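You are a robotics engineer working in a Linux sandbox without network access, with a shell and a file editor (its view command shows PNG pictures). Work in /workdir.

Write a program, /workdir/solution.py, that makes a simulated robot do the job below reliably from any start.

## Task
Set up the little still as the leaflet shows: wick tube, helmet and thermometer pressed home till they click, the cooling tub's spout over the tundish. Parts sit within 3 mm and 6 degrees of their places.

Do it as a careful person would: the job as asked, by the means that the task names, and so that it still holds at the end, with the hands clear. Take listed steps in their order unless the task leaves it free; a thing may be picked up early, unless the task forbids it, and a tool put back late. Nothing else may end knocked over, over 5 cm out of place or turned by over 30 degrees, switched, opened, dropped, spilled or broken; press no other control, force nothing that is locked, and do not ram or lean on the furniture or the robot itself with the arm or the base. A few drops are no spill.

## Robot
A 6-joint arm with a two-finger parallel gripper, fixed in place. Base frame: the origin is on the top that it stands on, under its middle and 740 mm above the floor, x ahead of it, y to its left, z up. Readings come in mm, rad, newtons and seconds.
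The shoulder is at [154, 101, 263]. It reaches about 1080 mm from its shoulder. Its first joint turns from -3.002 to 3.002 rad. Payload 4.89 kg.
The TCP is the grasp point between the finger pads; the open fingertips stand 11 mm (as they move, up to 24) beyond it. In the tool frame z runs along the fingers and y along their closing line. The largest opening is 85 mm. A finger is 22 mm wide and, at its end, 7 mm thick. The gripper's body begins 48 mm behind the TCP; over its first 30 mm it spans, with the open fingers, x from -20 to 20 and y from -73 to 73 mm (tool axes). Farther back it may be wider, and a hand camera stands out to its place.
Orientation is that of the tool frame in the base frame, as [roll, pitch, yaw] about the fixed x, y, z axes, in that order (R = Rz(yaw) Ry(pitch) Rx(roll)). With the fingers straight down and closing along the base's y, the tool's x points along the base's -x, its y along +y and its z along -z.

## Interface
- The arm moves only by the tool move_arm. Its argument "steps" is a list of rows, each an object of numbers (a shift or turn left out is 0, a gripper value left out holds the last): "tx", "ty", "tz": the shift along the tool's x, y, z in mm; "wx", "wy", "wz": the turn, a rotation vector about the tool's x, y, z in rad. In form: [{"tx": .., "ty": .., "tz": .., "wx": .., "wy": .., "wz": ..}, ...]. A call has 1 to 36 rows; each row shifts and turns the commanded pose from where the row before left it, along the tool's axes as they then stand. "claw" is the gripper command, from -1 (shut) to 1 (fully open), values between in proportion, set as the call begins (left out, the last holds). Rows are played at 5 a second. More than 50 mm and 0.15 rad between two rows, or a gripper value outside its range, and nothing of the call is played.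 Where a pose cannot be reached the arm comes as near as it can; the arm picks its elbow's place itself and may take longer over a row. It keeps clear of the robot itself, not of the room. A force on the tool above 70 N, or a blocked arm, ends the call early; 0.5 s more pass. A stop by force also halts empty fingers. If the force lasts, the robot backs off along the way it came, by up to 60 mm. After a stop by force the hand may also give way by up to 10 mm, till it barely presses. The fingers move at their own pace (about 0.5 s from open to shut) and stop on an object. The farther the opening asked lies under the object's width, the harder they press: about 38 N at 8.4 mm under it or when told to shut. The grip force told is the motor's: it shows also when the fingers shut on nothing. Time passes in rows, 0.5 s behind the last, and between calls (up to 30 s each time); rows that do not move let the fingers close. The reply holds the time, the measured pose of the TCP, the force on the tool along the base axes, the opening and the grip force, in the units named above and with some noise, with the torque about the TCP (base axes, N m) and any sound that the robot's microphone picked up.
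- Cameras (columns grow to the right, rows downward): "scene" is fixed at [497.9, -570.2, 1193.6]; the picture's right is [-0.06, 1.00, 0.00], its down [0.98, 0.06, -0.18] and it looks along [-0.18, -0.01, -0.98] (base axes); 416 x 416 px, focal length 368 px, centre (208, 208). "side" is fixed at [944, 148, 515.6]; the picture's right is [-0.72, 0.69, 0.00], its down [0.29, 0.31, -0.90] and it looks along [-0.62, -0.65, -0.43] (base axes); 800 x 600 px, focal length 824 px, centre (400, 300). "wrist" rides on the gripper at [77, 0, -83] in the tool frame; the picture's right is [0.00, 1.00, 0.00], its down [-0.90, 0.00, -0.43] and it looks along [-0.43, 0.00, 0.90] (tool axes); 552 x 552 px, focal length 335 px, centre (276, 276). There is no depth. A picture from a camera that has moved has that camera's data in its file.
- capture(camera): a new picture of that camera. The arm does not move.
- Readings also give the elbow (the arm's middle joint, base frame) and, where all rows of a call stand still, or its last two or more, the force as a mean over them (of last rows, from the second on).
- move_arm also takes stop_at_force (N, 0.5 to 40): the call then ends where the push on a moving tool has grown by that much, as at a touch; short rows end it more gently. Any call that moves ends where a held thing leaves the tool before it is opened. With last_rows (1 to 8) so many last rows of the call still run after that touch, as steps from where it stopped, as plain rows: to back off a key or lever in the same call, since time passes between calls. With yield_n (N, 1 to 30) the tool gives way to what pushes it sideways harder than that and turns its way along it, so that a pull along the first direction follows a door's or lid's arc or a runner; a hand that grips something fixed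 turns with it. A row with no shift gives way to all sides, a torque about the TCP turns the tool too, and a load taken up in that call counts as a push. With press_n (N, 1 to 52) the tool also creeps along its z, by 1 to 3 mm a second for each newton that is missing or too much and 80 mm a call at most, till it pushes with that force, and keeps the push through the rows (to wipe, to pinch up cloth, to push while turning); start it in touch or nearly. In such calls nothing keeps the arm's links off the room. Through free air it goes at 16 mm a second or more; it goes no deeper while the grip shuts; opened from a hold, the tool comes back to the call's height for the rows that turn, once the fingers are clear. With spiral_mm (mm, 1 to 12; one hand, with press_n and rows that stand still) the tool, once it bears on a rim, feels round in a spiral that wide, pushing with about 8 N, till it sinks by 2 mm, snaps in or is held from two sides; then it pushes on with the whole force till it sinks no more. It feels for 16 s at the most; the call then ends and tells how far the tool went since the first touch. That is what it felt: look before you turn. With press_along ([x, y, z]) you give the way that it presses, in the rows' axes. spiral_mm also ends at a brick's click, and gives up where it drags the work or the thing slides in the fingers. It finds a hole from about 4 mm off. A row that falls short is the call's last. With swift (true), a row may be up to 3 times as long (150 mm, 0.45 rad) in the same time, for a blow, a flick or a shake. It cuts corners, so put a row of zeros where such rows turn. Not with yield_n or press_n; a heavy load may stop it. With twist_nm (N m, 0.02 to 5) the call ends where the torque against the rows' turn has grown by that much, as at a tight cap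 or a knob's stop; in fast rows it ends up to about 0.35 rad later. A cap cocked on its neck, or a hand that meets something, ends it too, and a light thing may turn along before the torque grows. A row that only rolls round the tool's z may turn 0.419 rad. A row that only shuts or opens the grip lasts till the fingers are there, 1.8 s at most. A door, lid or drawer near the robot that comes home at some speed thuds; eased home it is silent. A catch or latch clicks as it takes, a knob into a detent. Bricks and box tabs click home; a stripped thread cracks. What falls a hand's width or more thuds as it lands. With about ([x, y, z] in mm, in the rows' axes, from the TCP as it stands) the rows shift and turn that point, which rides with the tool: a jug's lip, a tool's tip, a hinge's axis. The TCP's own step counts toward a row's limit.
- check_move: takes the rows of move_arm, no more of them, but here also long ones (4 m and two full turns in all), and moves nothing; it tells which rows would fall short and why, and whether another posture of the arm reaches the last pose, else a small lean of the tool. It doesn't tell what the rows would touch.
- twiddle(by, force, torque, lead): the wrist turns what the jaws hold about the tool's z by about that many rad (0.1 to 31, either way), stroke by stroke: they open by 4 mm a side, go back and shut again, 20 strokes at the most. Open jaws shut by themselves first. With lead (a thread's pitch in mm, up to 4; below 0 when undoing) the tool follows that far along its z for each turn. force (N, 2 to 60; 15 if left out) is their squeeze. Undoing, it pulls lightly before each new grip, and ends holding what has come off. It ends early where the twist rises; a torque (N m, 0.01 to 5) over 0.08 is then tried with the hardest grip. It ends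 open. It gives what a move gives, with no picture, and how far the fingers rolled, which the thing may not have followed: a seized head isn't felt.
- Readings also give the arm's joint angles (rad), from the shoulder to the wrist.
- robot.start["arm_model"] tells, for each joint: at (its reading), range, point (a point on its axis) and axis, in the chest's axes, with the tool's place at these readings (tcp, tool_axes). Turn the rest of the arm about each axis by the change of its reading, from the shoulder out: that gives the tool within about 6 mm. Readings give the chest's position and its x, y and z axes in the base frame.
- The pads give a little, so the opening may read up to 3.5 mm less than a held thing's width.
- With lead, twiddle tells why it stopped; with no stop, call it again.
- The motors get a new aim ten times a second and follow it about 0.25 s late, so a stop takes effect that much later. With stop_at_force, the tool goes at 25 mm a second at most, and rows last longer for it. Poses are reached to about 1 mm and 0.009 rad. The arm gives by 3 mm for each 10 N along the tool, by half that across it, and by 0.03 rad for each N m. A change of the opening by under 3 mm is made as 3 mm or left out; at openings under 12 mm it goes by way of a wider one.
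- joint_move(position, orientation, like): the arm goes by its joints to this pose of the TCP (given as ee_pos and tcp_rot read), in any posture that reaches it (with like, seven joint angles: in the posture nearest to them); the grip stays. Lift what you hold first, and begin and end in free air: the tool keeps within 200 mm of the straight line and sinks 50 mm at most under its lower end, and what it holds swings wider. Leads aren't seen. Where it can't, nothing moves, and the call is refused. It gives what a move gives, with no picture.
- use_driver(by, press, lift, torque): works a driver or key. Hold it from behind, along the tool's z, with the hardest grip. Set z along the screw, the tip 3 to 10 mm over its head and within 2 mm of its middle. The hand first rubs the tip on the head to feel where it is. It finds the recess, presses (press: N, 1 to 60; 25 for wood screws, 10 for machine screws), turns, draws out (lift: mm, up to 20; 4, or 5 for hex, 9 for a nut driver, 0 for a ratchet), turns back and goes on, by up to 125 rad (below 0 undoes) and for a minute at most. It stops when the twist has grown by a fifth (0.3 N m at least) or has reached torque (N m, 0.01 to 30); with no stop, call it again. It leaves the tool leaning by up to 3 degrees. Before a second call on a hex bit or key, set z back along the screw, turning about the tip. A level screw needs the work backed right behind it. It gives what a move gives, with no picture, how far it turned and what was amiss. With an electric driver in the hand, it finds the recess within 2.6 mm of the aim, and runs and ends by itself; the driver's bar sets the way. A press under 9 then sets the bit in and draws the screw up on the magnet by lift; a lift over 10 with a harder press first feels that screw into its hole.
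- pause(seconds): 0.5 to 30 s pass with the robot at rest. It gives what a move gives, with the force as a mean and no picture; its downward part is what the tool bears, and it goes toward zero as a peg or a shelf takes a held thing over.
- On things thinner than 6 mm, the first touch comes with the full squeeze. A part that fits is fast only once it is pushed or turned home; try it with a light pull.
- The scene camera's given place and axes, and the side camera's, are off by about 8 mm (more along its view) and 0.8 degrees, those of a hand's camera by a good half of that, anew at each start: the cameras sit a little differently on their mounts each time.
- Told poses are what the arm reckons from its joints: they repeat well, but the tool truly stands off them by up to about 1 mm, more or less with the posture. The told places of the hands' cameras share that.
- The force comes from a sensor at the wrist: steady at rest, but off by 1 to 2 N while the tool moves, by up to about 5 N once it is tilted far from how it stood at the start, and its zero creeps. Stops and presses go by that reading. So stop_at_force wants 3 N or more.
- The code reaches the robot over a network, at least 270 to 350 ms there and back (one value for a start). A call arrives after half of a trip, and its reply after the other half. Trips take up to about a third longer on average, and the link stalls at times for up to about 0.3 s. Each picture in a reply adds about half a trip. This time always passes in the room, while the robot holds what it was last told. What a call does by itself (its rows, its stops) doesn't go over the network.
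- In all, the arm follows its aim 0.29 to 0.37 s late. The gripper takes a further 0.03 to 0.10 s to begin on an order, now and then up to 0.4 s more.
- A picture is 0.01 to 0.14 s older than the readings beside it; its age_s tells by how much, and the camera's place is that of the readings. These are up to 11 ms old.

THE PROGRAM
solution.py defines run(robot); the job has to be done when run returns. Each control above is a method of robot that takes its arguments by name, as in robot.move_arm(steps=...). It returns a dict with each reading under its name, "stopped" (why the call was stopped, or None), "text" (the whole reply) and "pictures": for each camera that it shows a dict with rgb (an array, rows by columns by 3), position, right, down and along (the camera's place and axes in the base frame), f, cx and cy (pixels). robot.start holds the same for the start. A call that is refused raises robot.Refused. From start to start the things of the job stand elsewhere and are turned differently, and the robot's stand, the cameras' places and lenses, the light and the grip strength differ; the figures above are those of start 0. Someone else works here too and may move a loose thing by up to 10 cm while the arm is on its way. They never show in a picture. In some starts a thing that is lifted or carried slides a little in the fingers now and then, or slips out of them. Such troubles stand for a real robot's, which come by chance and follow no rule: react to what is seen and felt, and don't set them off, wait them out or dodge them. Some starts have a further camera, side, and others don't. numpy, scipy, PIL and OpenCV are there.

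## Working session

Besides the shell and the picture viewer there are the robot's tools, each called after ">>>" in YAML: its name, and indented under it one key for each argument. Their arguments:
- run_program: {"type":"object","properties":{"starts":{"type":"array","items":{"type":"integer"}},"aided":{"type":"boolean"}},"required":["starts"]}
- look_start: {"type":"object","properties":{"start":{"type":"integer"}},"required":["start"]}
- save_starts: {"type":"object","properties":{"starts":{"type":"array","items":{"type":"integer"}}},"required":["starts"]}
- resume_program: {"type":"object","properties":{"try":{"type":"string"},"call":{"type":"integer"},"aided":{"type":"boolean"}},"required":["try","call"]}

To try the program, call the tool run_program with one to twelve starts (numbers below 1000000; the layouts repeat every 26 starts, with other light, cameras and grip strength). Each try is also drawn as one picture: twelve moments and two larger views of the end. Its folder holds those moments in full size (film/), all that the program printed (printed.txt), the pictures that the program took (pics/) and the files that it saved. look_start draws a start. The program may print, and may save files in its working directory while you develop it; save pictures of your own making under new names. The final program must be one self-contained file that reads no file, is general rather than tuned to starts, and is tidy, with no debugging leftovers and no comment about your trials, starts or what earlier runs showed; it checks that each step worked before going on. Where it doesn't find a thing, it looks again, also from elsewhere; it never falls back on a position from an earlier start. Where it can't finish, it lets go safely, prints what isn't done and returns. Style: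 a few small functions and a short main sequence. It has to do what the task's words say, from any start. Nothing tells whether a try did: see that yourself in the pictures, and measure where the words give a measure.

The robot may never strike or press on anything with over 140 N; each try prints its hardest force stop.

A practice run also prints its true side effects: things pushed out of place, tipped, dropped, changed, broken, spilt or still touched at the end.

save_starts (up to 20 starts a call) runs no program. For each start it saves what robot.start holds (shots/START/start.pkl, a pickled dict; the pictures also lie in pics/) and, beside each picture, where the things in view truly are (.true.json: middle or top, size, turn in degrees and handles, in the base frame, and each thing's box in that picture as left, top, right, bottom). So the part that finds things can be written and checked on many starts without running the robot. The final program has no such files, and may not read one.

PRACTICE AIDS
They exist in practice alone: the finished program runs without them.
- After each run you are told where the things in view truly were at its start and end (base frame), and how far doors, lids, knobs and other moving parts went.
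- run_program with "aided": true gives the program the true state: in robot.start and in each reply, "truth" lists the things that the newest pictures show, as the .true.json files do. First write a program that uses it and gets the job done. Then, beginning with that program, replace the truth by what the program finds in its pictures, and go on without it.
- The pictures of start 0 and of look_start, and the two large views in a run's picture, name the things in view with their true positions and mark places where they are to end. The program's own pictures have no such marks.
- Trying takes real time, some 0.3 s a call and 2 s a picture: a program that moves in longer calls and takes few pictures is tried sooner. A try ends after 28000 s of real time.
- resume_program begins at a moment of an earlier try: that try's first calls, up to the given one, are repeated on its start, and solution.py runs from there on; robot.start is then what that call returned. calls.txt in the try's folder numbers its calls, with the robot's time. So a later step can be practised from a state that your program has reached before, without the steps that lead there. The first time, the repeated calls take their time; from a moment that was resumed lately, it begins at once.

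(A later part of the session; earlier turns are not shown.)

```bash
cd /workdir && cat src/d_view* src/e_find*
```

```text
# ---------------------------------------------------------------- pictures

TWISTS = np.diag([1, 1, 1, 0.03, 0.03, 0.03])
ON_TABLE = TWISTS[[0, 1, 5]]


def packed(image, kind=np.uint8):
    """A map in whole 255ths, to save memory."""
    return np.rint(255 * image).astype(kind)


def sample(image, pixels):
    """Bilinear samples of a packed map at (..., 2) pixel places; 0 outside of it."""
    places = pixels.reshape(-1, pixels.shape[-2], 2).astype(np.float32)
    values = cv2.remap(image, places, None, cv2.INTER_LINEAR)
    return values.reshape(pixels.shape[:-1] + image.shape[2:]) / np.float32(255)


# For each paint, the mean and the spread of (hue, saturation, brightness) against the table's wood.
TONES = np.array([[(0.01, 0.00, -0.1), (0.03, 0.05, 0.45)],
                  [(0.11, -0.07, -0.35), (0.03, 0.07, 0.35)],
                  [(0.36, 0.28, -0.8), (0.14, 0.17, 0.55)],
                  [(-0.06, 0.45, -0.5), (0.07, 0.22, 0.5)],
                  [(-0.04, -0.25, 0.1), (0.035, 0.07, 0.4)],
                  [(-0.55, 0.12, -0.5), (0.22, 0.10, 0.5)],
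                  [(-0.12, -0.55, -1.0), (0.13, 0.17, 0.6)],
                  [(0.00, -0.22, -1.2), (0.04, 0.11, 0.45)]], np.float32)


def tones(rgb):
    """Hue, saturation and brightness, on scales where light and colour cast only shift them."""
    red, green, blue = np.moveaxis(np.log(rgb + 8), -1, 0)
    return np.stack([red - green - 0.42 * (green - blue), green - blue, (red + green + blue) / 3], axis=-1)


def wood_colour(rgb):
    """The table's colour: of the warm colours that fill much of a picture, the yellowest."""
    pixels = rgb[::2, ::2].reshape(-1, 3).astype(np.float32)
    red, green, blue = pixels.T
    pixels = pixels[(red < 246) & (green > 60) & (green > 1.2 * blue) & (red > green)]
    hue, saturation, _ = tones(pixels).T
    alike = hue < np.percentile(hue, 40)
    for _ in range(3):
        alike = np.hypot((hue - np.median(hue[alike])) / 0.03, (saturation - np.median(saturation[alike])) / 0.07) < 1
    return np.median(pixels[alike], axis=0)


def paint_map(rgb, wood):
    """How likely each pixel shows each paint; overexposed channels are read as wood would have them."""
    glare = np.clip(1.1 * cv2.medianBlur(rgb[..., 2].copy(), 121), 225, 252)
    rgb = cv2.GaussianBlur(rgb.astype(np.float32), (0, 0), 0.8)
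    for channel in (1, 0):
        burnt = (rgb[..., channel] > 246) & (rgb[..., 2] < glare)
        as_wood = rgb[burnt, channel + 1] * wood[channel] / wood[channel + 1]
        rgb[burnt, channel] = np.maximum(rgb[burnt, channel], as_wood)
    shades = tones(rgb) - tones(wood)
    odds = np.dstack([(1 + (shades - mean) ** 2 @ width ** -2 / 8) ** -5.5 / width.prod() for mean, width in TONES])
    return odds / odds.sum(axis=-1, keepdims=True)


def lenient(paints):
    """Glints and reflections mix paints up, so whatever isn't wood counts a little for each of them."""
    return 0.8 * paints + 0.2 * paints[..., COPPER:].sum(axis=-1, keepdims=True)


def edge_field(rgb):
    """Edge strength, 0 to 1 whatever the contrast, as a vector at twice the edge's angle."""
    lab = cv2.cvtColor(rgb.astype(np.float32) / 255, cv2.COLOR_RGB2Lab)
    lab = np.dstack([cv2.GaussianBlur(lab[..., 0], (0, 0), 0.6), 1.3 * cv2.GaussianBlur(lab[..., 1:], (0, 0), 0.9)])
    gx, gy = (cv2.Scharr(lab, -1, dx, 1 - dx) / 32 for dx in (1, 0))
    field = np.dstack([(gx * gx - gy * gy).sum(2), 2 * (gx * gy).sum(2)])
    size = np.sqrt(np.hypot(field[..., 0], field[..., 1]))
    local = cv2.GaussianBlur(cv2.dilate(size, np.ones((3, 3))), (0, 0), 1.5)
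    return field / (local[..., None] ** 2 + 1.5 ** 2)


def hidden(points, eye, things):
    """Which points lie behind any of the things."""
    behind, rays = np.zeros(len(points), bool), unit(eye - points)
    for thing in things:
        away = eye - thing.middle
        if away @ away - np.max(rays @ away) ** 2 < thing.shape.reach ** 2:
            back = inverse(thing.pose)
            behind |= thing.shape.hides(apply(back, points + 2 * rays), apply(back, eye))
    return behind


class View:
    """One picture, with its camera's pose and the maps that models are matched against."""

    def __init__(self, picture, mount=None, opening=None, wood=None):
        self.rgb, self.focal = picture["rgb"], picture["f"]
        self.centre = np.array([picture["cx"], picture["cy"]]) - 0.5
        axes = np.transpose([picture[axis] for axis in ("right", "down", "along")])
        self.told = frame(picture["position"], Rotation.from_matrix(axes).as_rotvec())
        self.mount = np.eye(4) if mount is None else mount
        self.wood = wood_colour(self.rgb) if wood is None else wood
        self.edges, self.paints = packed(edge_field(self.rgb), np.int16), packed(paint_map(self.rgb, self.wood))
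        self.soft_edges = cv2.GaussianBlur(3 * self.edges // 2, (0, 0), 1.0)
        self.free = packed(np.ones(self.rgb.shape[:2]))
        if opening is not None:
            self.blank_hand(opening)

    def blank_hand(self, opening):
        """Takes the gripper out of the picture."""
        for corners in hand_corners(opening, 6):
            pixels = self.pixels(apply(inverse(LENS @ self.mount), corners))
            cv2.fillConvexPoly(self.free, cv2.convexHull(np.clip(pixels, -4000, 4000).astype(np.int32)), 0)
        self.free = cv2.erode(self.free, np.ones((5, 5)))

    @property
    def pose(self):
        return self.told @ self.mount

    def pixels(self, points):
        """Where points in the camera's own frame show."""
        return self.focal * points[..., :2] / np.maximum(points[..., 2:], 1) + self.centre

    def project(self, points):
        return self.pixels(apply(inverse(self.pose), points))

    def scale(self, point):
        """Pixels to the mm at a point."""
        return self.focal / np.linalg.norm(point - self.pose[:3, 3])

    def open_to(self, points, others):
        """Which points show in this picture, past the gripper and the other things."""
        if not len(points):
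            return np.zeros(0, bool)
        return (sample(self.free, self.project(points)[None])[0] > 0.99) & ~hidden(points, self.pose[:3, 3], others)

    def outline(self, shape, pose, others, count):
        """A placed shape's outline points that show, and their normals in the picture."""
        points, runs = shape.outline(apply(inverse(pose), self.pose[:3, 3]), count)
        points, runs = apply(pose, points), runs @ pose[:3, :3].T
        seen = self.open_to(points, others)
        points, runs = points[seen], runs[seen]
        along = unit(self.project(points + 0.1 * runs) - self.project(points))
        return points, along[:, ::-1] * (1, -1)

    def patches(self, shape, pose, others, count):
        """A placed shape's surface points that show, and their paints."""
        points, paints = shape.patches(apply(inverse(pose), self.pose[:3, 3]), pose[2, :3], count)
        points = apply(pose, points)
        seen = self.open_to(points, others)
        return points[seen], paints[seen]

    def unexplained(self, known):
        """The paint map without the paints that known things account for."""
        paints = self.paints * (self.free[..., None] > 0) / np.float32(255)
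        for thing in known:
            pixels = np.rint(self.project(apply(thing.pose, thing.shape.cloud))).astype(int)
            inside = np.all((pixels >= 0) & (pixels < self.free.shape[::-1]), axis=1)
            marks = np.zeros(paints.shape, np.uint8)
            marks[(*pixels[inside].T[::-1], slice(None) if thing.printed else thing.shape.cloud_paints[inside])] = 1
            size = 3 + 2 * int(0.8 * thing.shape.spacing * self.scale(thing.middle))
            paints[cv2.dilate(marks, np.ones((size, size))) > 0] = 0
        return paints


def edge_match(field, pixels, normals):
    """How well the edges at these pixels run across the normals, -1 to 1."""
    doubled = np.c_[normals[:, 0] ** 2 - normals[:, 1] ** 2, 2 * normals[:, 0] * normals[:, 1]]
    return np.sum(sample(field, pixels) * doubled, axis=-1)


def edge_targets(view, points, normals, span):
    """For each outline point, the best edge within `span` pixels across it, and its strength."""
    offsets = np.linspace(-1.5, 1.5, 25) * span
    pixels = view.project(points)
    match = edge_match(view.edges, pixels + offsets[:, None, None] * normals, normals)
    peaks = (match[1:-1] >= match[:-2]) & (match[1:-1] >= match[2:])
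    merit = peaks * match[1:-1] * np.exp(-0.5 * (offsets[1:-1, None] / span) ** 2)
    best, each = merit.argmax(0), np.arange(len(points))
    before, top, after = (match[best + k, each] for k in range(3))
    shift = np.clip(0.5 * (after - before) / (2 * top - before - after + 1e-6), -0.5, 0.5)
    offset = offsets[best + 1] + shift * (offsets[1] - offsets[0])
    return pixels + offset[:, None] * normals, np.clip(merit.max(0), 0, 0.7)


def edge_pairs(shape, pose, views, others, count, span):
    """For each view that shows a shape: (view, outline points, normals, edges found, their strengths)."""
    outlines = [(view, *view.outline(shape, pose, others, count)) for view in views]
    return [(*outline, *edge_targets(*outline, span)) for outline in outlines if len(outline[1]) > 8]


def robust_step(misses, weights, softness, hold, gone):
    """The parameters that minimise `misses(parameters)`, outliers weighted down.

    `hold` pulls each parameter back to where it was before it had moved by `gone`.
    """
    step = np.zeros(len(gone))
    base = misses(step)
    slope = np.transpose([(misses(0.01 * row) - base) / 0.01 for row in np.eye(len(step))])
    for _ in range(4):
        pull = slope.T * weights / (1 + ((base + slope @ step) / softness) ** 2)
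        step = -np.linalg.solve(pull @ slope + np.diag(0.3 + hold + 0 * step), pull @ base + hold * gone)
    return step


def nudged(pose, twist, about):
    """A pose shifted by twist[:3] and turned by twist[3:] (base axes) about a point."""
    return frame(about + twist[:3], twist[3:]) @ frame(-about) @ pose


def fit(shape, pose, views, freedoms, others=(), spans=(4, 3, 2, 1.5, 1, 1), count=300, hold=0.0):
    """Moves a shape onto the pictures' edges; `freedoms` are the twists that it may follow."""
    gone = np.zeros(len(freedoms))
    for span in spans:
        about, pairs = apply(pose, shape.middle), edge_pairs(shape, pose, views, others, count, span)
        if not pairs:
            break

        def misses(step):
            move = nudged(np.eye(4), step @ freedoms, about)
            return np.concatenate([np.sum((view.project(apply(move, points)) - targets) * normals, axis=1)
                                   for view, points, normals, targets, _ in pairs])

        step = robust_step(misses, np.concatenate([pair[4] for pair in pairs]), span / 2, np.asarray(hold), gone)
        pose, gone = nudged(pose, step @ freedoms, about), gone + step
    return pose


# ---------------------------------------------------------------- finding things

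def grid(half_length, half_width, step):
    """Points on the xy plane, in rows and columns."""
    xs, ys = (step * np.arange(-(half // step), half // step + 1) for half in (half_length, half_width))
    return np.dstack([*np.meshgrid(xs, ys), np.zeros((len(ys), len(xs)))])


def floor_under(points, supports):
    """The height of the table, the rack or the board at these points."""
    height = np.zeros(points.shape[:-1])
    for support in supports:
        local = apply(inverse(support.pose), points) - support.shape.middle
        height[np.all(np.abs(local[..., :2]) < support.shape.half[:2], axis=-1)] = support.top
    return height


def sag(shape, down, cone):
    """Of the directions round `down`, the one that brings a lying shape's weight lowest, and by how much."""
    downs = unit(down + cone * np.vstack([np.zeros(3), np.random.default_rng(0).uniform(-1, 1, (400, 3))]))
    heights = np.max((shape.hull - shape.centroid) @ downs.T, axis=0)
    return downs[heights.argmin()], heights[0] - heights.min()


def grounded(shape, down):
    """The pose of a shape on the xy plane, its middle over the origin, with this direction of its own pointing down."""
    pose = pitch(np.arccos(-down[2])) @ spin(-heading(down) * (down[2] > -1))
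    return frame(-apply(pose, shape.middle) * (1, 1, 0) - UP * apply(pose, shape.hull)[:, 2].min()) @ pose


@cache
def rests(shape):
    """The ways in which a shape can lie on a level top, or very nearly; the upright one first."""
    found, tilts = [-UP], np.radians(np.arange(12, 193, 2))
    for roll in all_round(360 if shape.round else 30):
        downs = apply(spin(roll), np.c_[np.sin(tilts), 0 * tilts, -np.cos(tilts)])
        heights = np.max((shape.hull - shape.centroid) @ downs.T, axis=0) + 0.1 * shape.reach * tilts
        for down in downs[3:-3][(heights == ndimage.minimum_filter1d(heights, 7))[3:-3]]:
            down = sag(shape, down, 0.04)[0]
            if sag(shape, down, 0.13)[1] < 1.4 and np.max(np.dot(found, down)) < 0.995:
                found.append(down)
    return [grounded(shape, down) for down in found]


def headings(shape, rest):
    """The turns about the vertical that are worth telling apart."""
    if shape.round and abs(rest[2, 2]) > 0.99:
        return [0.0]
    return all_round(6 if shape.reach > 80 or (shape.reach > 50 and rest[2, 2] == 1) else 15)


@cache
def marks(shape, up):
    """Some points, with their paints, that show from above or aslant when this axis of the shape is up."""
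    aside = unit(np.cross(up, (1, 2, 3)))
    eyes = [1e4 * apply(frame(turn=np.multiply(up, turn)), up + 0.7 * aside) for turn in np.arange(4) * np.pi / 2]
    points, paints = (np.concatenate(group) for group in zip(*(shape.patches(eye, up, 200) for eye in eyes)))
    chosen = spread(np.ones(len(points)), 48)
    return points[chosen], paints[chosen]


class Clues:
    """How much of each paint the pictures agree on, in level slices over a patch of the table."""

    def __init__(self, views, patch, half_sizes, step, known):
        self.patch, self.step, self.views = patch, step, views
        self.ground = apply(patch, grid(*half_sizes, step))
        self.ground[..., 2] = floor_under(self.ground, [thing for thing in known if thing.top])
        self.maps = [np.dstack([packed(lenient(view.unexplained(known))), view.free]) for view in views]
        self.slices = {}

    def level(self, number):
        if number not in self.slices:
            points = self.ground + UP * number * 2 * self.step
            total = sum(sample(paints, view.project(points)) for view, paints in zip(self.views, self.maps))
            self.slices[number] = np.moveaxis(packed(total[..., :-1] / (total[..., -1:] + 0.5)), -1, 0).copy()
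        return self.slices[number]

    def support(self, shape, rest):
        """For every spot, how well the paints there suit a shape that lies this way."""
        points, paints = marks(shape, tuple(rest[2, :3].round(3)))
        cells = np.rint(apply(rest, points) / self.step / (1, 1, 2)).astype(int)
        rows, columns = self.ground.shape[:2]
        rim = np.abs(cells).max()
        total = np.zeros((rows + 2 * rim, columns + 2 * rim), np.int16)
        for (x, y, z), paint in zip(cells, paints):
            total[rim - y:rim - y + rows, rim - x:rim - x + columns] += self.level(z)[paint]
        total = total[rim:rim + rows, rim:rim + columns] / np.float32(255 * len(cells))
        return packed(np.maximum(total - 0.6 * cv2.blur(total, (3 * rim, 3 * rim)), 0))

    def guesses(self, shape, ways, spots):
        """For the likeliest spots, the likeliest poses there."""
        ways = [spin(turn) @ way for way in ways for turn in headings(shape, way)]
        maps = np.empty((len(ways), *self.ground.shape[:2]), np.uint8)
        for plane, way in zip(maps, ways):
            plane[:] = self.support(shape, way)
        best, near = maps.max(axis=0), int(shape.reach / self.step / 2) + 1
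        least = max(8, best.max() / (spots + 1))
        for _ in range(spots):
            row, column = np.unravel_index(best.argmax(), best.shape)
            if best[row, column] < least:
                return
            window = np.s_[max(row - near, 0):row + near + 1, max(column - near, 0):column + near + 1]
            local = maps[(slice(None), *window)].reshape(len(ways), -1)
            places = self.ground[window].reshape(-1, 3)[local.argmax(axis=1)]
            likeliest = np.argsort(local.max(axis=1))[::-1][:240 // spots]
            yield [frame(places[k] - self.patch[:3, 3]) @ self.patch @ ways[k] for k in likeliest]
            best[max(row - 2 * near, 0):row + 2 * near + 1, max(column - 2 * near, 0):column + 2 * near + 1] = 0


def agreement(shape, pose, views, others, shifts=np.zeros((1, 3))):
    """How well edges and paints bear a pose out, 0 to 1, for each of the shifts."""
    edges, paints = [np.zeros((len(shifts), 12))], [np.zeros((len(shifts), 4))]
    for view in views:
        points, normals = view.outline(shape, pose, others, 120)
        if len(points):
            edges.append(edge_match(view.soft_edges, view.project(points + shifts[:, None]), normals))
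        points, expected = view.patches(shape, pose, others, 100)
        if len(points):
            shown = lenient(sample(view.paints, view.project(points + shifts[:, None])))
            paints.append(shown[:, np.arange(len(points)), expected])
    return np.hstack(edges).mean(axis=1) * (0.3 + 0.7 * np.sqrt(np.hstack(paints).mean(axis=1)))


def calibrate(shape, pose, mount, views, spans):
    """Fits a shape's place on the table together with the camera mount that the views share."""
    for span in spans:
        for view in views:
            view.mount = mount
        about, pairs = apply(pose, shape.middle), edge_pairs(shape, pose, views, [], 900, span)

        def moved(step):
            return nudged(np.eye(4), step[:3] @ ON_TABLE, about), mount @ frame(step[3:6], step[6:] / 300)

        def misses(step):
            move, seat = moved(step)
            return np.concatenate([
                np.sum((view.pixels(apply(inverse(view.told @ seat) @ move, points)) - targets) * normals, axis=1)
                for view, points, normals, targets, _ in pairs])

        move, mount = moved(robust_step(misses, np.concatenate([pair[4] for pair in pairs]), span / 2, 0, np.zeros(9)))
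        pose = move @ pose
    return agreement(shape, pose, views, [])[0], pose, mount


def best_views(views, point, count=5):
    """The nearest of the views that show a point."""
    showing = [view for view in views if view.open_to(point[None], [])[0]]
    return sorted(showing, key=lambda view: -view.scale(point))[:count]


def turned(shape, pose, views, others, widest=np.pi):
    """The pose turned about the shape's own axis, if its spout, legs or coil agree clearly better so."""
    if shape.round:
        return pose
    turns = np.linspace(-widest, widest, 29 + 2 * int(10 * widest))
    poses = [pose @ spin(turn) for turn in sorted(turns, key=abs)]
    scores = np.array([agreement(shape.lugs, pose, views, others)[0] for pose in poses])
    return poses[scores.argmax()] if scores.max() > scores[0] + 0.08 else pose


def upended(shape, pose, views, others):
    """The pose end over end, if the shape is much alike both ways and its rarer paint shows clearly better so."""
    flip = frame(shape.middle) @ pitch(np.pi) @ frame(-shape.middle)
    if shape.distance(apply(flip, shape.cloud)).max() > 2.5:
        return pose
    main, gain = np.bincount(shape.cloud_paints).argmax(), 0.0
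    for view, (sign, trial) in itertools.product(views, ((-1, pose), (1, pose @ flip))):
        points, paints = view.patches(shape, trial, others, 400)
        if len(points):
            shown = sample(view.paints, view.project(points)[None])[0]
            gain += sign * np.sum(shown[np.arange(len(points)), paints] - shown[:, main])
    return pose @ flip if gain > 7 * len(views) else pose


def combed(shape, views, patch, half_sizes, turns):
    """(agreement, pose) of the best of all upright poses on a patch."""
    shifts = grid(30, 30, 5).reshape(-1, 3) @ patch[:3, :3].T
    poses = [patch @ frame(at) @ spin(turn) for at in grid(*half_sizes, 60).reshape(-1, 3) for turn in turns]
    scores = np.array([agreement(shape, pose, views, [], shifts) for pose in poses])
    poses = [fit(shape, frame(shifts[scores[k].argmax()]) @ poses[k], views, ON_TABLE)
             for k in np.argsort(-scores.max(axis=1))[:8]]
    return max(((agreement(shape, pose, views, [])[0], pose) for pose in poses), key=lambda sighting: sighting[0])


def sightings(shape, clues, known, ways, spots):
    """(agreement, pose) for the places where a shape may lie in one of these ways, the best first."""
    shifts = grid(3 * clues.step, 3 * clues.step, clues.step / 2).reshape(-1, 3)
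    found = []
    for poses in clues.guesses(shape, ways, spots):
        views = best_views(clues.views, apply(poses[0], shape.middle))
        scores = np.array([agreement(shape, pose, views, known, shifts) for pose in poses])
        for k in np.argsort(-scores.max(axis=1))[:3]:
            pose = fit(shape, frame(shifts[scores[k].argmax()]) @ poses[k], views, ON_TABLE, known, (4, 3, 2, 1), 200)
            found.append((agreement(shape, pose, views, known)[0] * (1 if pose[2, 2] > 0.99 else 0.88), pose))
    return sorted(found, key=lambda sighting: -sighting[0])


def all_sightings(parts, clues, known, spots):
    """For each part its upright sightings, and tipped ones too unless an upright one is beyond doubt."""
    hunches = {}
    for part in parts:
        found = sightings(part.shape, clues, known, rests(part.shape)[:1], spots)
        if not found or found[0][0] < (0.7 if part.shape.round else 0.5):
            found += sightings(part.shape, clues, known, rests(part.shape)[1:], spots)
        hunches[part] = sorted(found, key=lambda sighting: -sighting[0])
    return hunches


def refined(shape, pose, views, others):
    """A closer fit; a tipped thing may also lean and roll, given pictures from two sides."""
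    if tilt_of(pose) > 0.1 and len(views) > 1:
        return fit(shape, pose, views, TWISTS, others, count=500, hold=(3, 3, 20, 10, 10, 3))
    return fit(shape, pose, views, ON_TABLE, others, count=500, hold=3)


def jogged(shape, pose, views, others, vigour=1.0):
    """The best of many fits from jogged poses: a thing may lean on another, and a coil fits in many false ways."""
    def merit(trial):
        return agreement(shape, trial, views, others)[0] + 0.02 * min(apply(trial, shape.hull)[:, 2].min() + 1, 0)

    chance, best = np.random.default_rng(0), merit(pose) + 0.05
    for size in np.linspace(vigour, 0.3, int(80 * vigour)):
        twist = size * chance.normal(size=6) * np.repeat((2, 5 / shape.reach), 3)
        trial = nudged(pose @ spin(chance.choice((0, 2)) * chance.normal()), twist, apply(pose, shape.middle))
        trial = fit(shape, trial, views, TWISTS, others, (4, 3, 2, 1.5, 1), 250, (3, 3, 10, 1, 1, 1))
        score = merit(trial)
        if score > best:
            pose, best = trial, score
    return pose


def collides(shape, pose, things):
    """Whether a shape would be just where one of the things is, or one of the fittings on its top."""
    points = apply(pose, shape.cloud)
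    overlaps = ((thing.shape.distance(apply(inverse(thing.pose), points)) < 2.5) & (points[:, 2] > thing.top + 3)
                for thing in things if not thing.holder)
    return any(overlap.mean() > 0.12 for overlap in overlaps)


def share_out(hunches):
    """Pairs parts with places so that their sightings agree best on the whole; gives (part, agreement, pose)."""
    places, table = [], {}
    for row, (part, found) in enumerate(hunches.items()):
        for score, pose in found:
            middle = apply(pose, part.shape.middle)[:2]
            column = next((k for k, place in enumerate(places) if np.linalg.norm(place - middle) < 15), len(places))
            places[column:column + 1] = places[column:column + 1] or [middle]
            table.setdefault((row, column), (part, score, pose))
    gains = np.zeros((len(hunches), len(places)))
    for cell, (_, score, _) in table.items():
        gains[cell] = max(score, 0) ** 4
    return [table[cell] for cell in zip(*linear_sum_assignment(gains, maximize=True)) if cell in table]


def identify(missing, views, patch, half_sizes, known, need, spots):
    """Gives a pose to those missing parts that show well enough on a patch; tells where the others may be."""
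    if not missing:
        return []
    hunches = all_sightings(missing, Clues(views, patch, half_sizes, 3, known), known, spots)
    for part, score, pose in sorted(share_out(hunches), key=lambda share: -share[0].shape.reach):
        if score > need / 2:
            near = best_views(views, apply(pose, part.shape.middle))
            pose = upended(part.shape, turned(part.shape, pose, near, known), near, known)
            plain = refined(part.shape, pose, near, known)
            pose = jogged(part.shape, plain, near, known) if score < 0.5 and len(near) > 1 else plain
            score = max(agreement(part.shape, plain, near, known)[0],
                        agreement(part.shape, pose, near, known)[0] - 0.09)
            if score > need and not collides(part.shape, pose, known):
                part.pose, known = pose, known + [part]
    left = [(score, part, pose) for part in missing if part.pose is None for score, pose in hunches[part]]
    return [apply(pose, part.shape.middle) for _, part, pose in sorted(left, key=lambda hunch: -hunch[0])
            if not collides(part.shape, pose, known)]
```

```bash
cd /workdir && cat src/f_arm* src/g_plan*
```

```text
# ---------------------------------------------------------------- the arm's geometry

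SHOULDER = np.array([60.0, 0.0, 263.0])
UPPER_ARM, FOREARM, WRIST_ASIDE, WRIST_AHEAD, HAND = 425.0, 392.0, 134.0, 100.0, 242.0
JOINT_LOW = np.array([-2.9, -0.9, 0.2, -1.05, 0.35, -2.9])
JOINT_HIGH = np.array([2.9, 1.9, 2.72, 4.6, 2.8, 2.9])
WIDE = 85.0
LENS = frame((77.1, 0, -83.6)) @ pitch(-np.arcsin(0.43)) @ spin(np.pi / 2)


def arm_chain(joints):
    """The tool's pose at these joint angles, and the places of the joints from the elbow out."""
    swing, shoulder, elbow, wrist, side, roll = joints
    upper = frame(SHOULDER) @ spin(swing) @ pitch(shoulder)
    fore = upper @ frame((0, 7, UPPER_ARM)) @ pitch(elbow)
    first = fore @ frame((0, 0, FOREARM)) @ pitch(-wrist)
    second = first @ frame((0, WRIST_ASIDE - 7, 0))
    third = second @ frame((WRIST_AHEAD, 0, 0), (-side, 0, 0))
    tool = third @ frame(turn=(-np.pi / 2, 0, 0)) @ frame((0, 0, HAND)) @ spin(roll + np.pi)
    links = (fore @ frame((0, 130, 0)), fore, first, second, third, backed(tool, 160))
    return tool, np.array([pose[:3, 3] for pose in links])


def leeway(joints):
    """How far the joints are from their limits, and from folding the hand onto the forearm."""
    unfolded = np.interp(joints[3], (-0.1, 0.3, 0.7), (1.55, 2.3, 2.48)) - joints[4]
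    return np.append(np.minimum(joints - JOINT_LOW, JOINT_HIGH - joints), unfolded)


def arm_joints(tool, slack=0.0):
    """The elbow-up joint angles for a tool pose, or None where it is out of comfortable reach."""
    x, y, z = apply(tool, (0, 0, -HAND)) - SHOULDER
    if np.hypot(x, y) < WRIST_ASIDE + 20:
        return None
    swing = wrap(np.arctan2(y, x) - np.arcsin(WRIST_ASIDE / np.hypot(x, y)))
    axes = spin(-swing)[:3, :3] @ tool[:3, :3]
    side, lean = np.arccos(axes[1, 2]), np.arctan2(-axes[0, 2], -axes[2, 2])
    out = np.sqrt(x * x + y * y - WRIST_ASIDE ** 2) - WRIST_AHEAD * np.cos(lean)
    high = z + WRIST_AHEAD * np.sin(lean)
    bend = (out ** 2 + high ** 2 - UPPER_ARM ** 2 - FOREARM ** 2) / (2 * UPPER_ARM * FOREARM)
    if abs(bend) > 1:
        return None
    elbow = np.arccos(bend)
    shoulder = np.arctan2(out, high) - np.arctan2(FOREARM * np.sin(elbow), UPPER_ARM + FOREARM * bend)
    ahead = np.array([np.cos(lean), 0, -np.sin(lean)]) @ axes
    joints = np.array([swing, shoulder, elbow, shoulder + elbow - lean, side, np.arctan2(ahead[1], -ahead[0])])
    return joints if leeway(joints).min() > -slack else None


def fingertip(opening):
    """How far the fingertips stand beyond the tool point."""
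    return np.interp(opening, (0, 15, 30, 50, 70, 85), (23.9, 24.3, 23.8, 21.0, 16.3, 11.0))


def hand_boxes(opening):
    """(low corner, high corner) of the boxes that make up the hand's +y half, in the tool frame."""
    gap, tip = opening / 2, fingertip(opening)
    return np.array([[(-8, gap, tip - 38), (8, gap + 7.5, tip)],
                     [(-11, gap, tip - 38), (11, gap + 7.5, tip - 2.5)],
                     [(-7.5, gap, tip - 38), (7.5, gap + 15, tip - 7)],
                     [(-14, gap, tip - 48), (14, gap + 21, tip - 38)],
                     [(-20, gap - 6, -95), (20, gap + 33, tip - 48)],
                     [(-20, 0, -95), (20, 45, -48)],
                     [(-38, 0, -150), (38, 55, -78)],
                     [(20, 0, -115), (102, 22, -66)]])


@cache
def hand_corners(opening, boxes=8):
    """The corners of the hand's first boxes, on both sides."""
    picks = np.array(list(itertools.product((0, 1), repeat=3)))
    corners = hand_boxes(opening)[:boxes, picks, np.arange(3)]
    return np.vstack([corners, corners * (1, -1, 1)])


@cache
def hand_balls(opening):
    """Balls (x, y, z, radius) that cover the hand's surface, in the tool frame."""
    groups = []
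    for (low, high), step, radius in zip(hand_boxes(opening), (3, 3, 4, 6, 8, 10, 10, 10), (0, 0, 0, 2, 4, 5, 6, 6)):
        axes = [np.linspace(a, b, int((b - a) / step) + 2) for a, b in zip(low, high)]
        grid = np.stack(np.meshgrid(*axes), axis=-1).reshape(-1, 3)
        skin = grid[((grid == low) | (grid == high)).any(axis=1)]
        groups.append(np.c_[skin, np.full(len(skin), radius)])
    return np.vstack(groups + [group * (1, -1, 1, 1) for group in groups])


def arm_balls(joints):
    """Balls that cover the elbow, the forearm and the wrist, with a margin."""
    housing, elbow, *wrist = arm_chain(joints)[1]
    centres = np.vstack([housing, np.linspace(elbow, wrist[0], 7), wrist[1:], (wrist[-2] + wrist[-1]) / 2])
    return np.c_[centres, [85, 80] + [66] * 6 + [68, 64, 52, 56]]


def placed(pose, balls):
    return np.c_[apply(pose, balls[:, :3]), balls[:, 3]]


def gaps(balls, things):
    """How far the balls stay from the table, and from each of the things near them."""
    centres, radii = balls[:, :3], balls[:, 3]
    low, high = centres.min(0) - radii.max(), centres.max(0) + radii.max()
    found = [np.min(centres[:, 2] - radii)]
    for thing in things:
        middle, reach = thing.middle, thing.shape.reach + 25
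        if np.linalg.norm(middle - np.clip(middle, low, high)) < reach:
            back = inverse(thing.pose)
            local = apply(back, centres)
            span = (thing.shape.middle - thing.shape.low + 25) + radii[:, None]
            near = np.all(np.abs(local - thing.shape.middle) < span, axis=1)
            found.append(np.min(thing.shape.distance(local[near]) - radii[near], initial=25))
    return np.array(found)


# ---------------------------------------------------------------- choosing grasps and paths

PLAY = 13.0         # the jaws open this much wider than what they take
HOVER = 65.0        # the hand looks at a part from this far behind its grasp
ABOVE = 18.0        # a part is aimed from this far over the rim of its seat
MARGIN = 14.0       # kept from everything while under way
PUSH = 45.0         # a part that lies hemmed in is pushed this far
WORST = 40.0        # a way of handling a part that costs more than this is not tried
OVER_ALL = 420.0    # at this height the tool and its load clear everything on the table


@dataclass
class Plan:
    part: Thing
    cost: float
    width: float
    lift: float
    pick: np.ndarray    # the tool's pose as it takes the part
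    drop: np.ndarray    # and as it lets it go


def load_balls(shape, pose):
    return np.c_[apply(pose, shape.cloud), np.zeros(len(shape.cloud))]


def body_gaps(tool, opening, things):
    """The gaps round the hand, the arm and between camera and forearm; a negative one if the pose is out of reach."""
    joints = arm_joints(tool, 0.05)
    if joints is None:
        return np.array([-1.0])
    links = arm_balls(joints)
    to_forearm = np.linalg.norm(links[:8, :3] - (tool @ LENS)[:3, 3], axis=1) - links[:8, 3]
    return np.r_[gaps(placed(tool, hand_balls(round(opening))), things), gaps(links, things), to_forearm.min()]


def tightness(found):
    return np.sum(7 * np.exp(-found / 3)) if found.min() > 1 else np.inf


def slant(tools):
    return 4 * np.arccos(np.clip(-tools[..., 2, 2], -1, 1)) ** 2 + 6 * np.abs(tools[..., 2, 1])


def posture_cost(tool, start):
    """How awkward a tool pose is, coming from the joint angles `start`."""
    joints = arm_joints(tool)
    if joints is None:
        return np.inf
    return slant(tool) + np.sum(3 * np.exp(-leeway(joints) / 0.1)) + 0.3 * abs(joints[5] - start[5])


def cheapest(options, bounds, extra, limit):
    """The option with the least bound + extra(option, what is left of the limit), and that sum."""
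    best = None
    for index in np.argsort(bounds):
        if bounds[index] >= limit:
            break
        cost = bounds[index] + extra(options[index], limit - bounds[index])
        if cost < limit:
            best, limit = options[index], cost
    return best, np.inf if best is None else limit


def access_cost(tool, width, things, lift, limit):
    """How tight it is to come to this pose along the fingers, to shut them, and to lift."""
    opening, worst = min(width + PLAY, WIDE), 0.0
    steps = [(backed(tool, distance), opening) for distance in (0, HOVER, 15, 35)]
    for pose, gap in steps + [(raised(tool, height), width) for height in (0, lift / 2, lift)]:
        worst = max(worst, tightness(body_gaps(pose, gap, things)))
        if worst >= limit:
            break
    return worst


def grasps(part):
    """Ways to hold a part: (the tool's pose in its frame, its width there, how loose that hold is)."""
    line = np.outer(np.linspace(-5, 5, 21), UP)
    for lean, depth, aside in itertools.product(all_round(15), (10, 7, 5, 3, 1.5), (0, -3, 3, -6, 6)):
        tips = pitch(lean) @ frame((aside, 0, depth))
        across, _, beyond = apply(inverse(tips), line).T
        covered = np.mean((np.abs(across) < 9) * np.clip(-beyond / 2.5, 0, 1))
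        if covered > 0.45:
            looseness = 8 * (1 - covered) + 0.2 * (10 - depth) + 0.4 * abs(aside)
            for grip, width, drawback in part.grips:
                if lean == 0 or part.fold < ROUND or abs(grip[2, 1]) < 0.5:
                    yield backed(grip @ tips, fingertip(width)), width, looseness + drawback


def fits_in_hand(part, grasp, width):
    """Whether only the pads touch the part."""
    for pose, opening in ((grasp, width + 5), (backed(grasp, 12), width + PLAY), (backed(grasp, 30), width + PLAY)):
        balls = placed(pose, hand_balls(round(opening)))
        if np.min(part.shape.distance(balls[:, :3]) - balls[:, 3]) < 1.2:
            return False
    return True


def lift_height(part, things):
    """How far a part has to rise to come free, or as free as it can."""
    heights = np.arange(5, 60, 3)
    room = np.array([gaps(load_balls(part.shape, raised(part.pose, height)), things).min() for height in heights])
    closing_in = (np.maximum.accumulate(room) > np.maximum(room + 2, 4)).cumsum() > 0
    return heights[np.argmax(np.where(closing_in, 0, np.minimum(room, MARGIN)))]


def over_table(tools, width):
    """Those of the tool poses that point no higher than level and keep the hand off the table."""
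    corners = hand_corners(round(width)).reshape(-1, 3)
    return tools[(np.min(tools[:, 2, :3] @ corners.T, axis=1) + tools[:, 2, 3] > 1) & (tools[:, 2, 2] < 0.3)]


def best_tool(tools, width, things, lift, awkwardness, limit):
    """Of some tool poses, the one that is easiest to get to, and its cost."""
    tools = tools[slant(tools) < min(limit, slant(tools).min() + 3)]
    bounds = [awkwardness(tool) for tool in tools]
    return cheapest(tools, bounds, lambda tool, left: access_cost(tool, width, things, lift, left), limit)


def planner(part, things, awkwardness):
    """A function that gives the best way to take a part from where it lies to one of some goals, or None."""
    starts, lift = part.likenesses(part.pose), lift_height(part, things)
    holds = [(grasp, width, looseness, over_table(starts @ grasp, width)) for grasp, width, looseness in grasps(part)]

    @cache
    def best_pick(number):
        grasp, width, _, picks = holds[number]
        if not fits_in_hand(part, grasp, width):
            return None, np.inf
        return best_tool(picks, width, things, lift, awkwardness, WORST)

    def best_plan(goals, entry):
        options, best, patience = [], None, np.inf
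        for number, (grasp, width, looseness, picks) in enumerate(holds):
            if len(picks) and len(drops := over_table(goals @ grasp, width)):
                options.append((looseness + slant(picks).min() + slant(drops).min(), number, width, looseness, drops))
        for bound, number, width, looseness, drops in sorted(options, key=lambda option: option[0]):
            limit = best.cost if best else WORST
            if bound < limit - 1.5 and patience > 0 and best_pick(number)[0] is not None:
                patience -= 1
                pick, taking = best_pick(number)
                drop, setting = best_tool(drops, width, things, entry + ABOVE, awkwardness, limit - looseness - taking)
                if drop is not None:
                    best = Plan(part, looseness + taking + setting, width, lift, pick, drop)
                    patience = min(patience, best.cost ** 2 / 2)
        return best

    return best_plan


def plan_move(part, things, awkwardness):
    """The best way to take a part to its seat, or None."""
    return planner(part, things, awkwardness)(part.likenesses(part.home), part.entry)


def room_round(spots, things):
    """How far spots lie, seen from above, from all that stands higher than they do."""
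    points = np.vstack([apply(thing.pose, thing.shape.cloud) for thing in things])
    return KDTree(points[points[:, 2] > spots[:, 2].max() + 1.5, :2]).query(spots[:, :2])[0]


def strain(spots):
    """How far spots lie outside of the arm's easy reach."""
    return np.maximum(np.abs(level_distance(spots, SHOULDER) - 550) - 100, 0)


def roomiest(spots, part, things, count=3):
    """A few spots that lie apart, in easy reach, with much room round them and not far from the part or its seat."""
    rooms, chosen = room_round(spots, things) - part.shape.reach, []
    ways = level_distance(spots, part.middle) + level_distance(spots, part.home[:3, 3])
    for k in np.argsort(ways / 10 + strain(spots) / 4 - np.minimum(rooms, 80)):
        if rooms[k] > 15 and all(np.linalg.norm(spots[k] - spot) > 100 for spot in chosen):
            chosen.append(spots[k])
    return chosen[:count]


def ways_to_lie(part):
    """(how to set a part down, how it then comes to rest): less tipped than now, or as now if that is steady."""
    shape, tilt, ways = part.shape, tilt_of(part.pose), {}
    for way in sorted(rests(shape), key=lambda way: way[2, :3] @ part.pose[2, :3]):
        if tilt_of(way) < tilt + 0.2 and sag(shape, -way[2, :3], 0.13)[1] < 0.6:
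            ways[round(tilt_of(way) / 0.2)] = way, way
    toppling = []
    for lean in (0.6, 1.0, 1.7):
        down = first = apply(spin(heading(-part.pose[2, :3])), (np.sin(lean), 0, -np.cos(lean)))
        for _ in range(25):
            down = sag(shape, down, 0.1)[0]
        if max(lean, np.arccos(-down[2])) < tilt - 0.4:
            toppling.append((grounded(shape, first), grounded(shape, down)))
    return [*ways.values(), *toppling]


def plan_regrip(part, spots, things, awkwardness):
    """A way to lay a part on a free spot from which it can be taken better, or None."""
    found, turns, best_plan = [], all_round(60), planner(part, things, awkwardness)
    for spot, turn, (way, rest) in itertools.product(roomiest(spots, part, things), turns, ways_to_lie(part)):
        place = frame(spot) @ spin(turn)
        if plan := best_plan(part.likenesses(place @ way), 0):
            onward = plan_move(replace(part, pose=place @ rest), things, awkwardness)
            later = onward.cost if onward else WORST + 20 * tilt_of(rest)
            found.append((plan.cost + 8 * (way is not rest) + later, plan))
            if min(cost for cost, _ in found) < 20 + 3 * len(found) or len(found) == 16:
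                break
    return min(found, key=lambda option: option[0], default=(0, None))[1]


def plan_clearing(part, loose, spots, things, awkwardness):
    """A way to move aside one of the loose parts that keep the hand from a part, or None."""
    def hinders(other):
        with_it, without = (access_cost(wanted.pick, wanted.width, near, wanted.lift, np.inf) for near in ([other], []))
        return with_it > without + 2

    fixed = [thing for thing in things if thing not in loose]
    wanted = planner(part, fixed, awkwardness)(part.likenesses(part.pose), 0)
    for other in filter(hinders, loose if wanted else ()):
        aside = [not hinders(replace(other, pose=frame(spot - other.foot) @ other.pose)) for spot in spots]
        rest = [thing for thing in (part, *things) if thing is not other]
        if plan := plan_regrip(other, spots[aside], rest, awkwardness):
            return plan
    return None


def pushes(part, things):
    """Ways to push a lying part: (the shut hand's first pose, its stroke, how poor the place is that it leads to)."""
    cloud, turns = load_balls(part.shape, part.pose), all_round(15)
    foot = np.r_[apply(part.pose, part.shape.centroid)[:2], cloud[:, 2].min()]
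    goals = foot + PUSH * np.c_[np.cos(turns), np.sin(turns), 0 * turns]
    drawbacks = strain(goals) / 20 + np.maximum(60 - room_round(goals + 2 * UP, things), 0)
    for (turn, drawback), aside in itertools.product(zip(turns, drawbacks), (0, -8, 8)):
        lane = frame(foot) @ spin(turn) @ frame((0, aside, 0))
        ahead, across, _ = apply(inverse(lane), cloud[:, :3]).T
        way, in_lane = lane[:3, 0], ahead[np.abs(across) < 12]
        rooms = [gaps(placed(frame(step * way + 3 * UP), cloud), things)[1:].min(initial=25)
                 for step in np.linspace(0, PUSH, 10)]
        if foot[2] < 20 and len(in_lane) and min(rooms) > min(rooms[0], 2.5) - 0.5:
            for side, lean in itertools.product(all_round(30), (0, 0.4, -0.4, 0.8, -0.8)):
                tips = lane @ frame((in_lane.min() - 14, 0, 3 + 8 * abs(lean))) @ spin(side) @ pitch(np.pi + lean)
                yield backed(tips, fingertip(0)), (PUSH + 6) * way, drawback + abs(aside) / 4


def plan_push(part, things, awkwardness):
    """The shut hand's first and last pose for pushing a part to where there is more room."""
    def crowding(push, _):
        first, stroke, _ = push
        coming = (body_gaps(backed(first, distance), 0, [*things, part]) for distance in (0, 15, 35, HOVER))
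        going = (body_gaps(frame(share * stroke + height * UP) @ first, 0, things)
                 for share, height in ((0.25, 0), (0.5, 0), (0.75, 0), (1, 0), (1, HOVER / 2), (1, HOVER)))
        return max(map(tightness, itertools.chain(coming, going)))

    options = list(pushes(part, things))
    push, _ = cheapest(options, [poor + awkwardness(first) for first, _, poor in options], crowding, 130)
    if push is None:
        raise Trouble("there is no way to take hold of it")
    return push[0], frame(push[1]) @ push[0]


def straight(start, goal):
    turn = turn_between(start, goal)
    return lambda s: frame(s * (goal[:3, 3] - start[:3, 3])) @ start @ frame(turn=s * turn)


def sweep(start, goal, detour):
    """The way that turns all joints evenly, but swings the arm aside by `detour` halfway."""
    first, last = arm_joints(start, 0.1), arm_joints(goal, 0.1)
    return lambda s: spin(detour * np.sin(np.pi * s)) @ arm_chain(first + s * (last - first))[0]


def through(poses):
    """The way through poses that are all turned alike."""
    points = np.array([pose[:3, 3] for pose in poses])
    gone = np.r_[0, np.cumsum(np.linalg.norm(np.diff(points, axis=0), axis=1))]
    return lambda s: frame([np.interp(s * gone[-1], gone, axis) for axis in points.T] - points[0]) @ poses[0]


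def strides(way, step):
    """How many steps of this length a way takes; turning counts by the sweep of the hand."""
    poses = [way(s) for s in np.linspace(0, 1, 9)]
    return int(8 * max(max(np.multiply(apart(a, b), (1, 320))) for a, b in zip(poses, poses[1:])) / step) + 1


def is_clear(way, room, need):
    shares = np.linspace(0, 1, strides(way, 18) + 1)
    return all(room(way(s)) >= need for s in np.random.default_rng(0).permutation(shares))


def stairs(pose, room):
    """Paths that lead up from a pose, round whatever is in the way, and end with room to move off."""
    moves = np.array([move for move in itertools.product((-1, 0, 1), (-1, 0, 1), (0, 1)) if any(move)])
    queue, seen, highest = [(0, 0, -np.inf, [(0, 0, 0)])], {}, []
    while queue and len(seen) < 1200 and not (highest and highest[-1][2] + pose[2, 3] > OVER_ALL):
        _, cost, need, path = heapq.heappop(queue)
        if path[-1] in seen:
            continue
        gap = seen[path[-1]] = room(frame(path[-1]) @ pose)
        if gap >= MARGIN and (not highest or path[-1][2] > highest[-1][2]):
            highest = path
        if gap >= need:
            step, need = (6, min(gap - 0.2, 4)) if gap < MARGIN else (18, MARGIN)
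            for move in step * moves:
                onward = cost + np.linalg.norm(move) * (1 + 20 * np.exp(-max(gap, 0) / 4))
                promise = 2 * (path[-1][2] + move[2]) + 200 * min(gap, 0)
                heapq.heappush(queue, (onward - promise, onward, need, path + [tuple(path[-1] + move)]))
    poses = [frame(shift) @ pose for shift in highest]
    return [poses[:k + 1] for k, shift in enumerate(highest) if seen[shift] >= MARGIN]


def find_route(start, goal, room):
    """The lowest of the ways up, across and down along which `room(tool)` stays wide enough."""
    if apart(start, goal)[1] < 0.3 and is_clear(straight(start, goal), room, np.clip(room(start) - 2, 4, MARGIN)):
        return [straight(start, goal)]
    pairs = sorted(itertools.product(stairs(start, room), stairs(goal, room)),
                   key=lambda pair: sum(path[-1][2, 3] for path in pair))
    for (detour, extra), (up, down) in itertools.product(((0, 9), (0, -1), (0.4, -1), (-0.4, -1)), pairs):
        across = sweep(up[-1], down[-1], detour)
        if is_clear(across, room, MARGIN + extra):
            return [through(up), across, through(down[::-1])]
    return None
```

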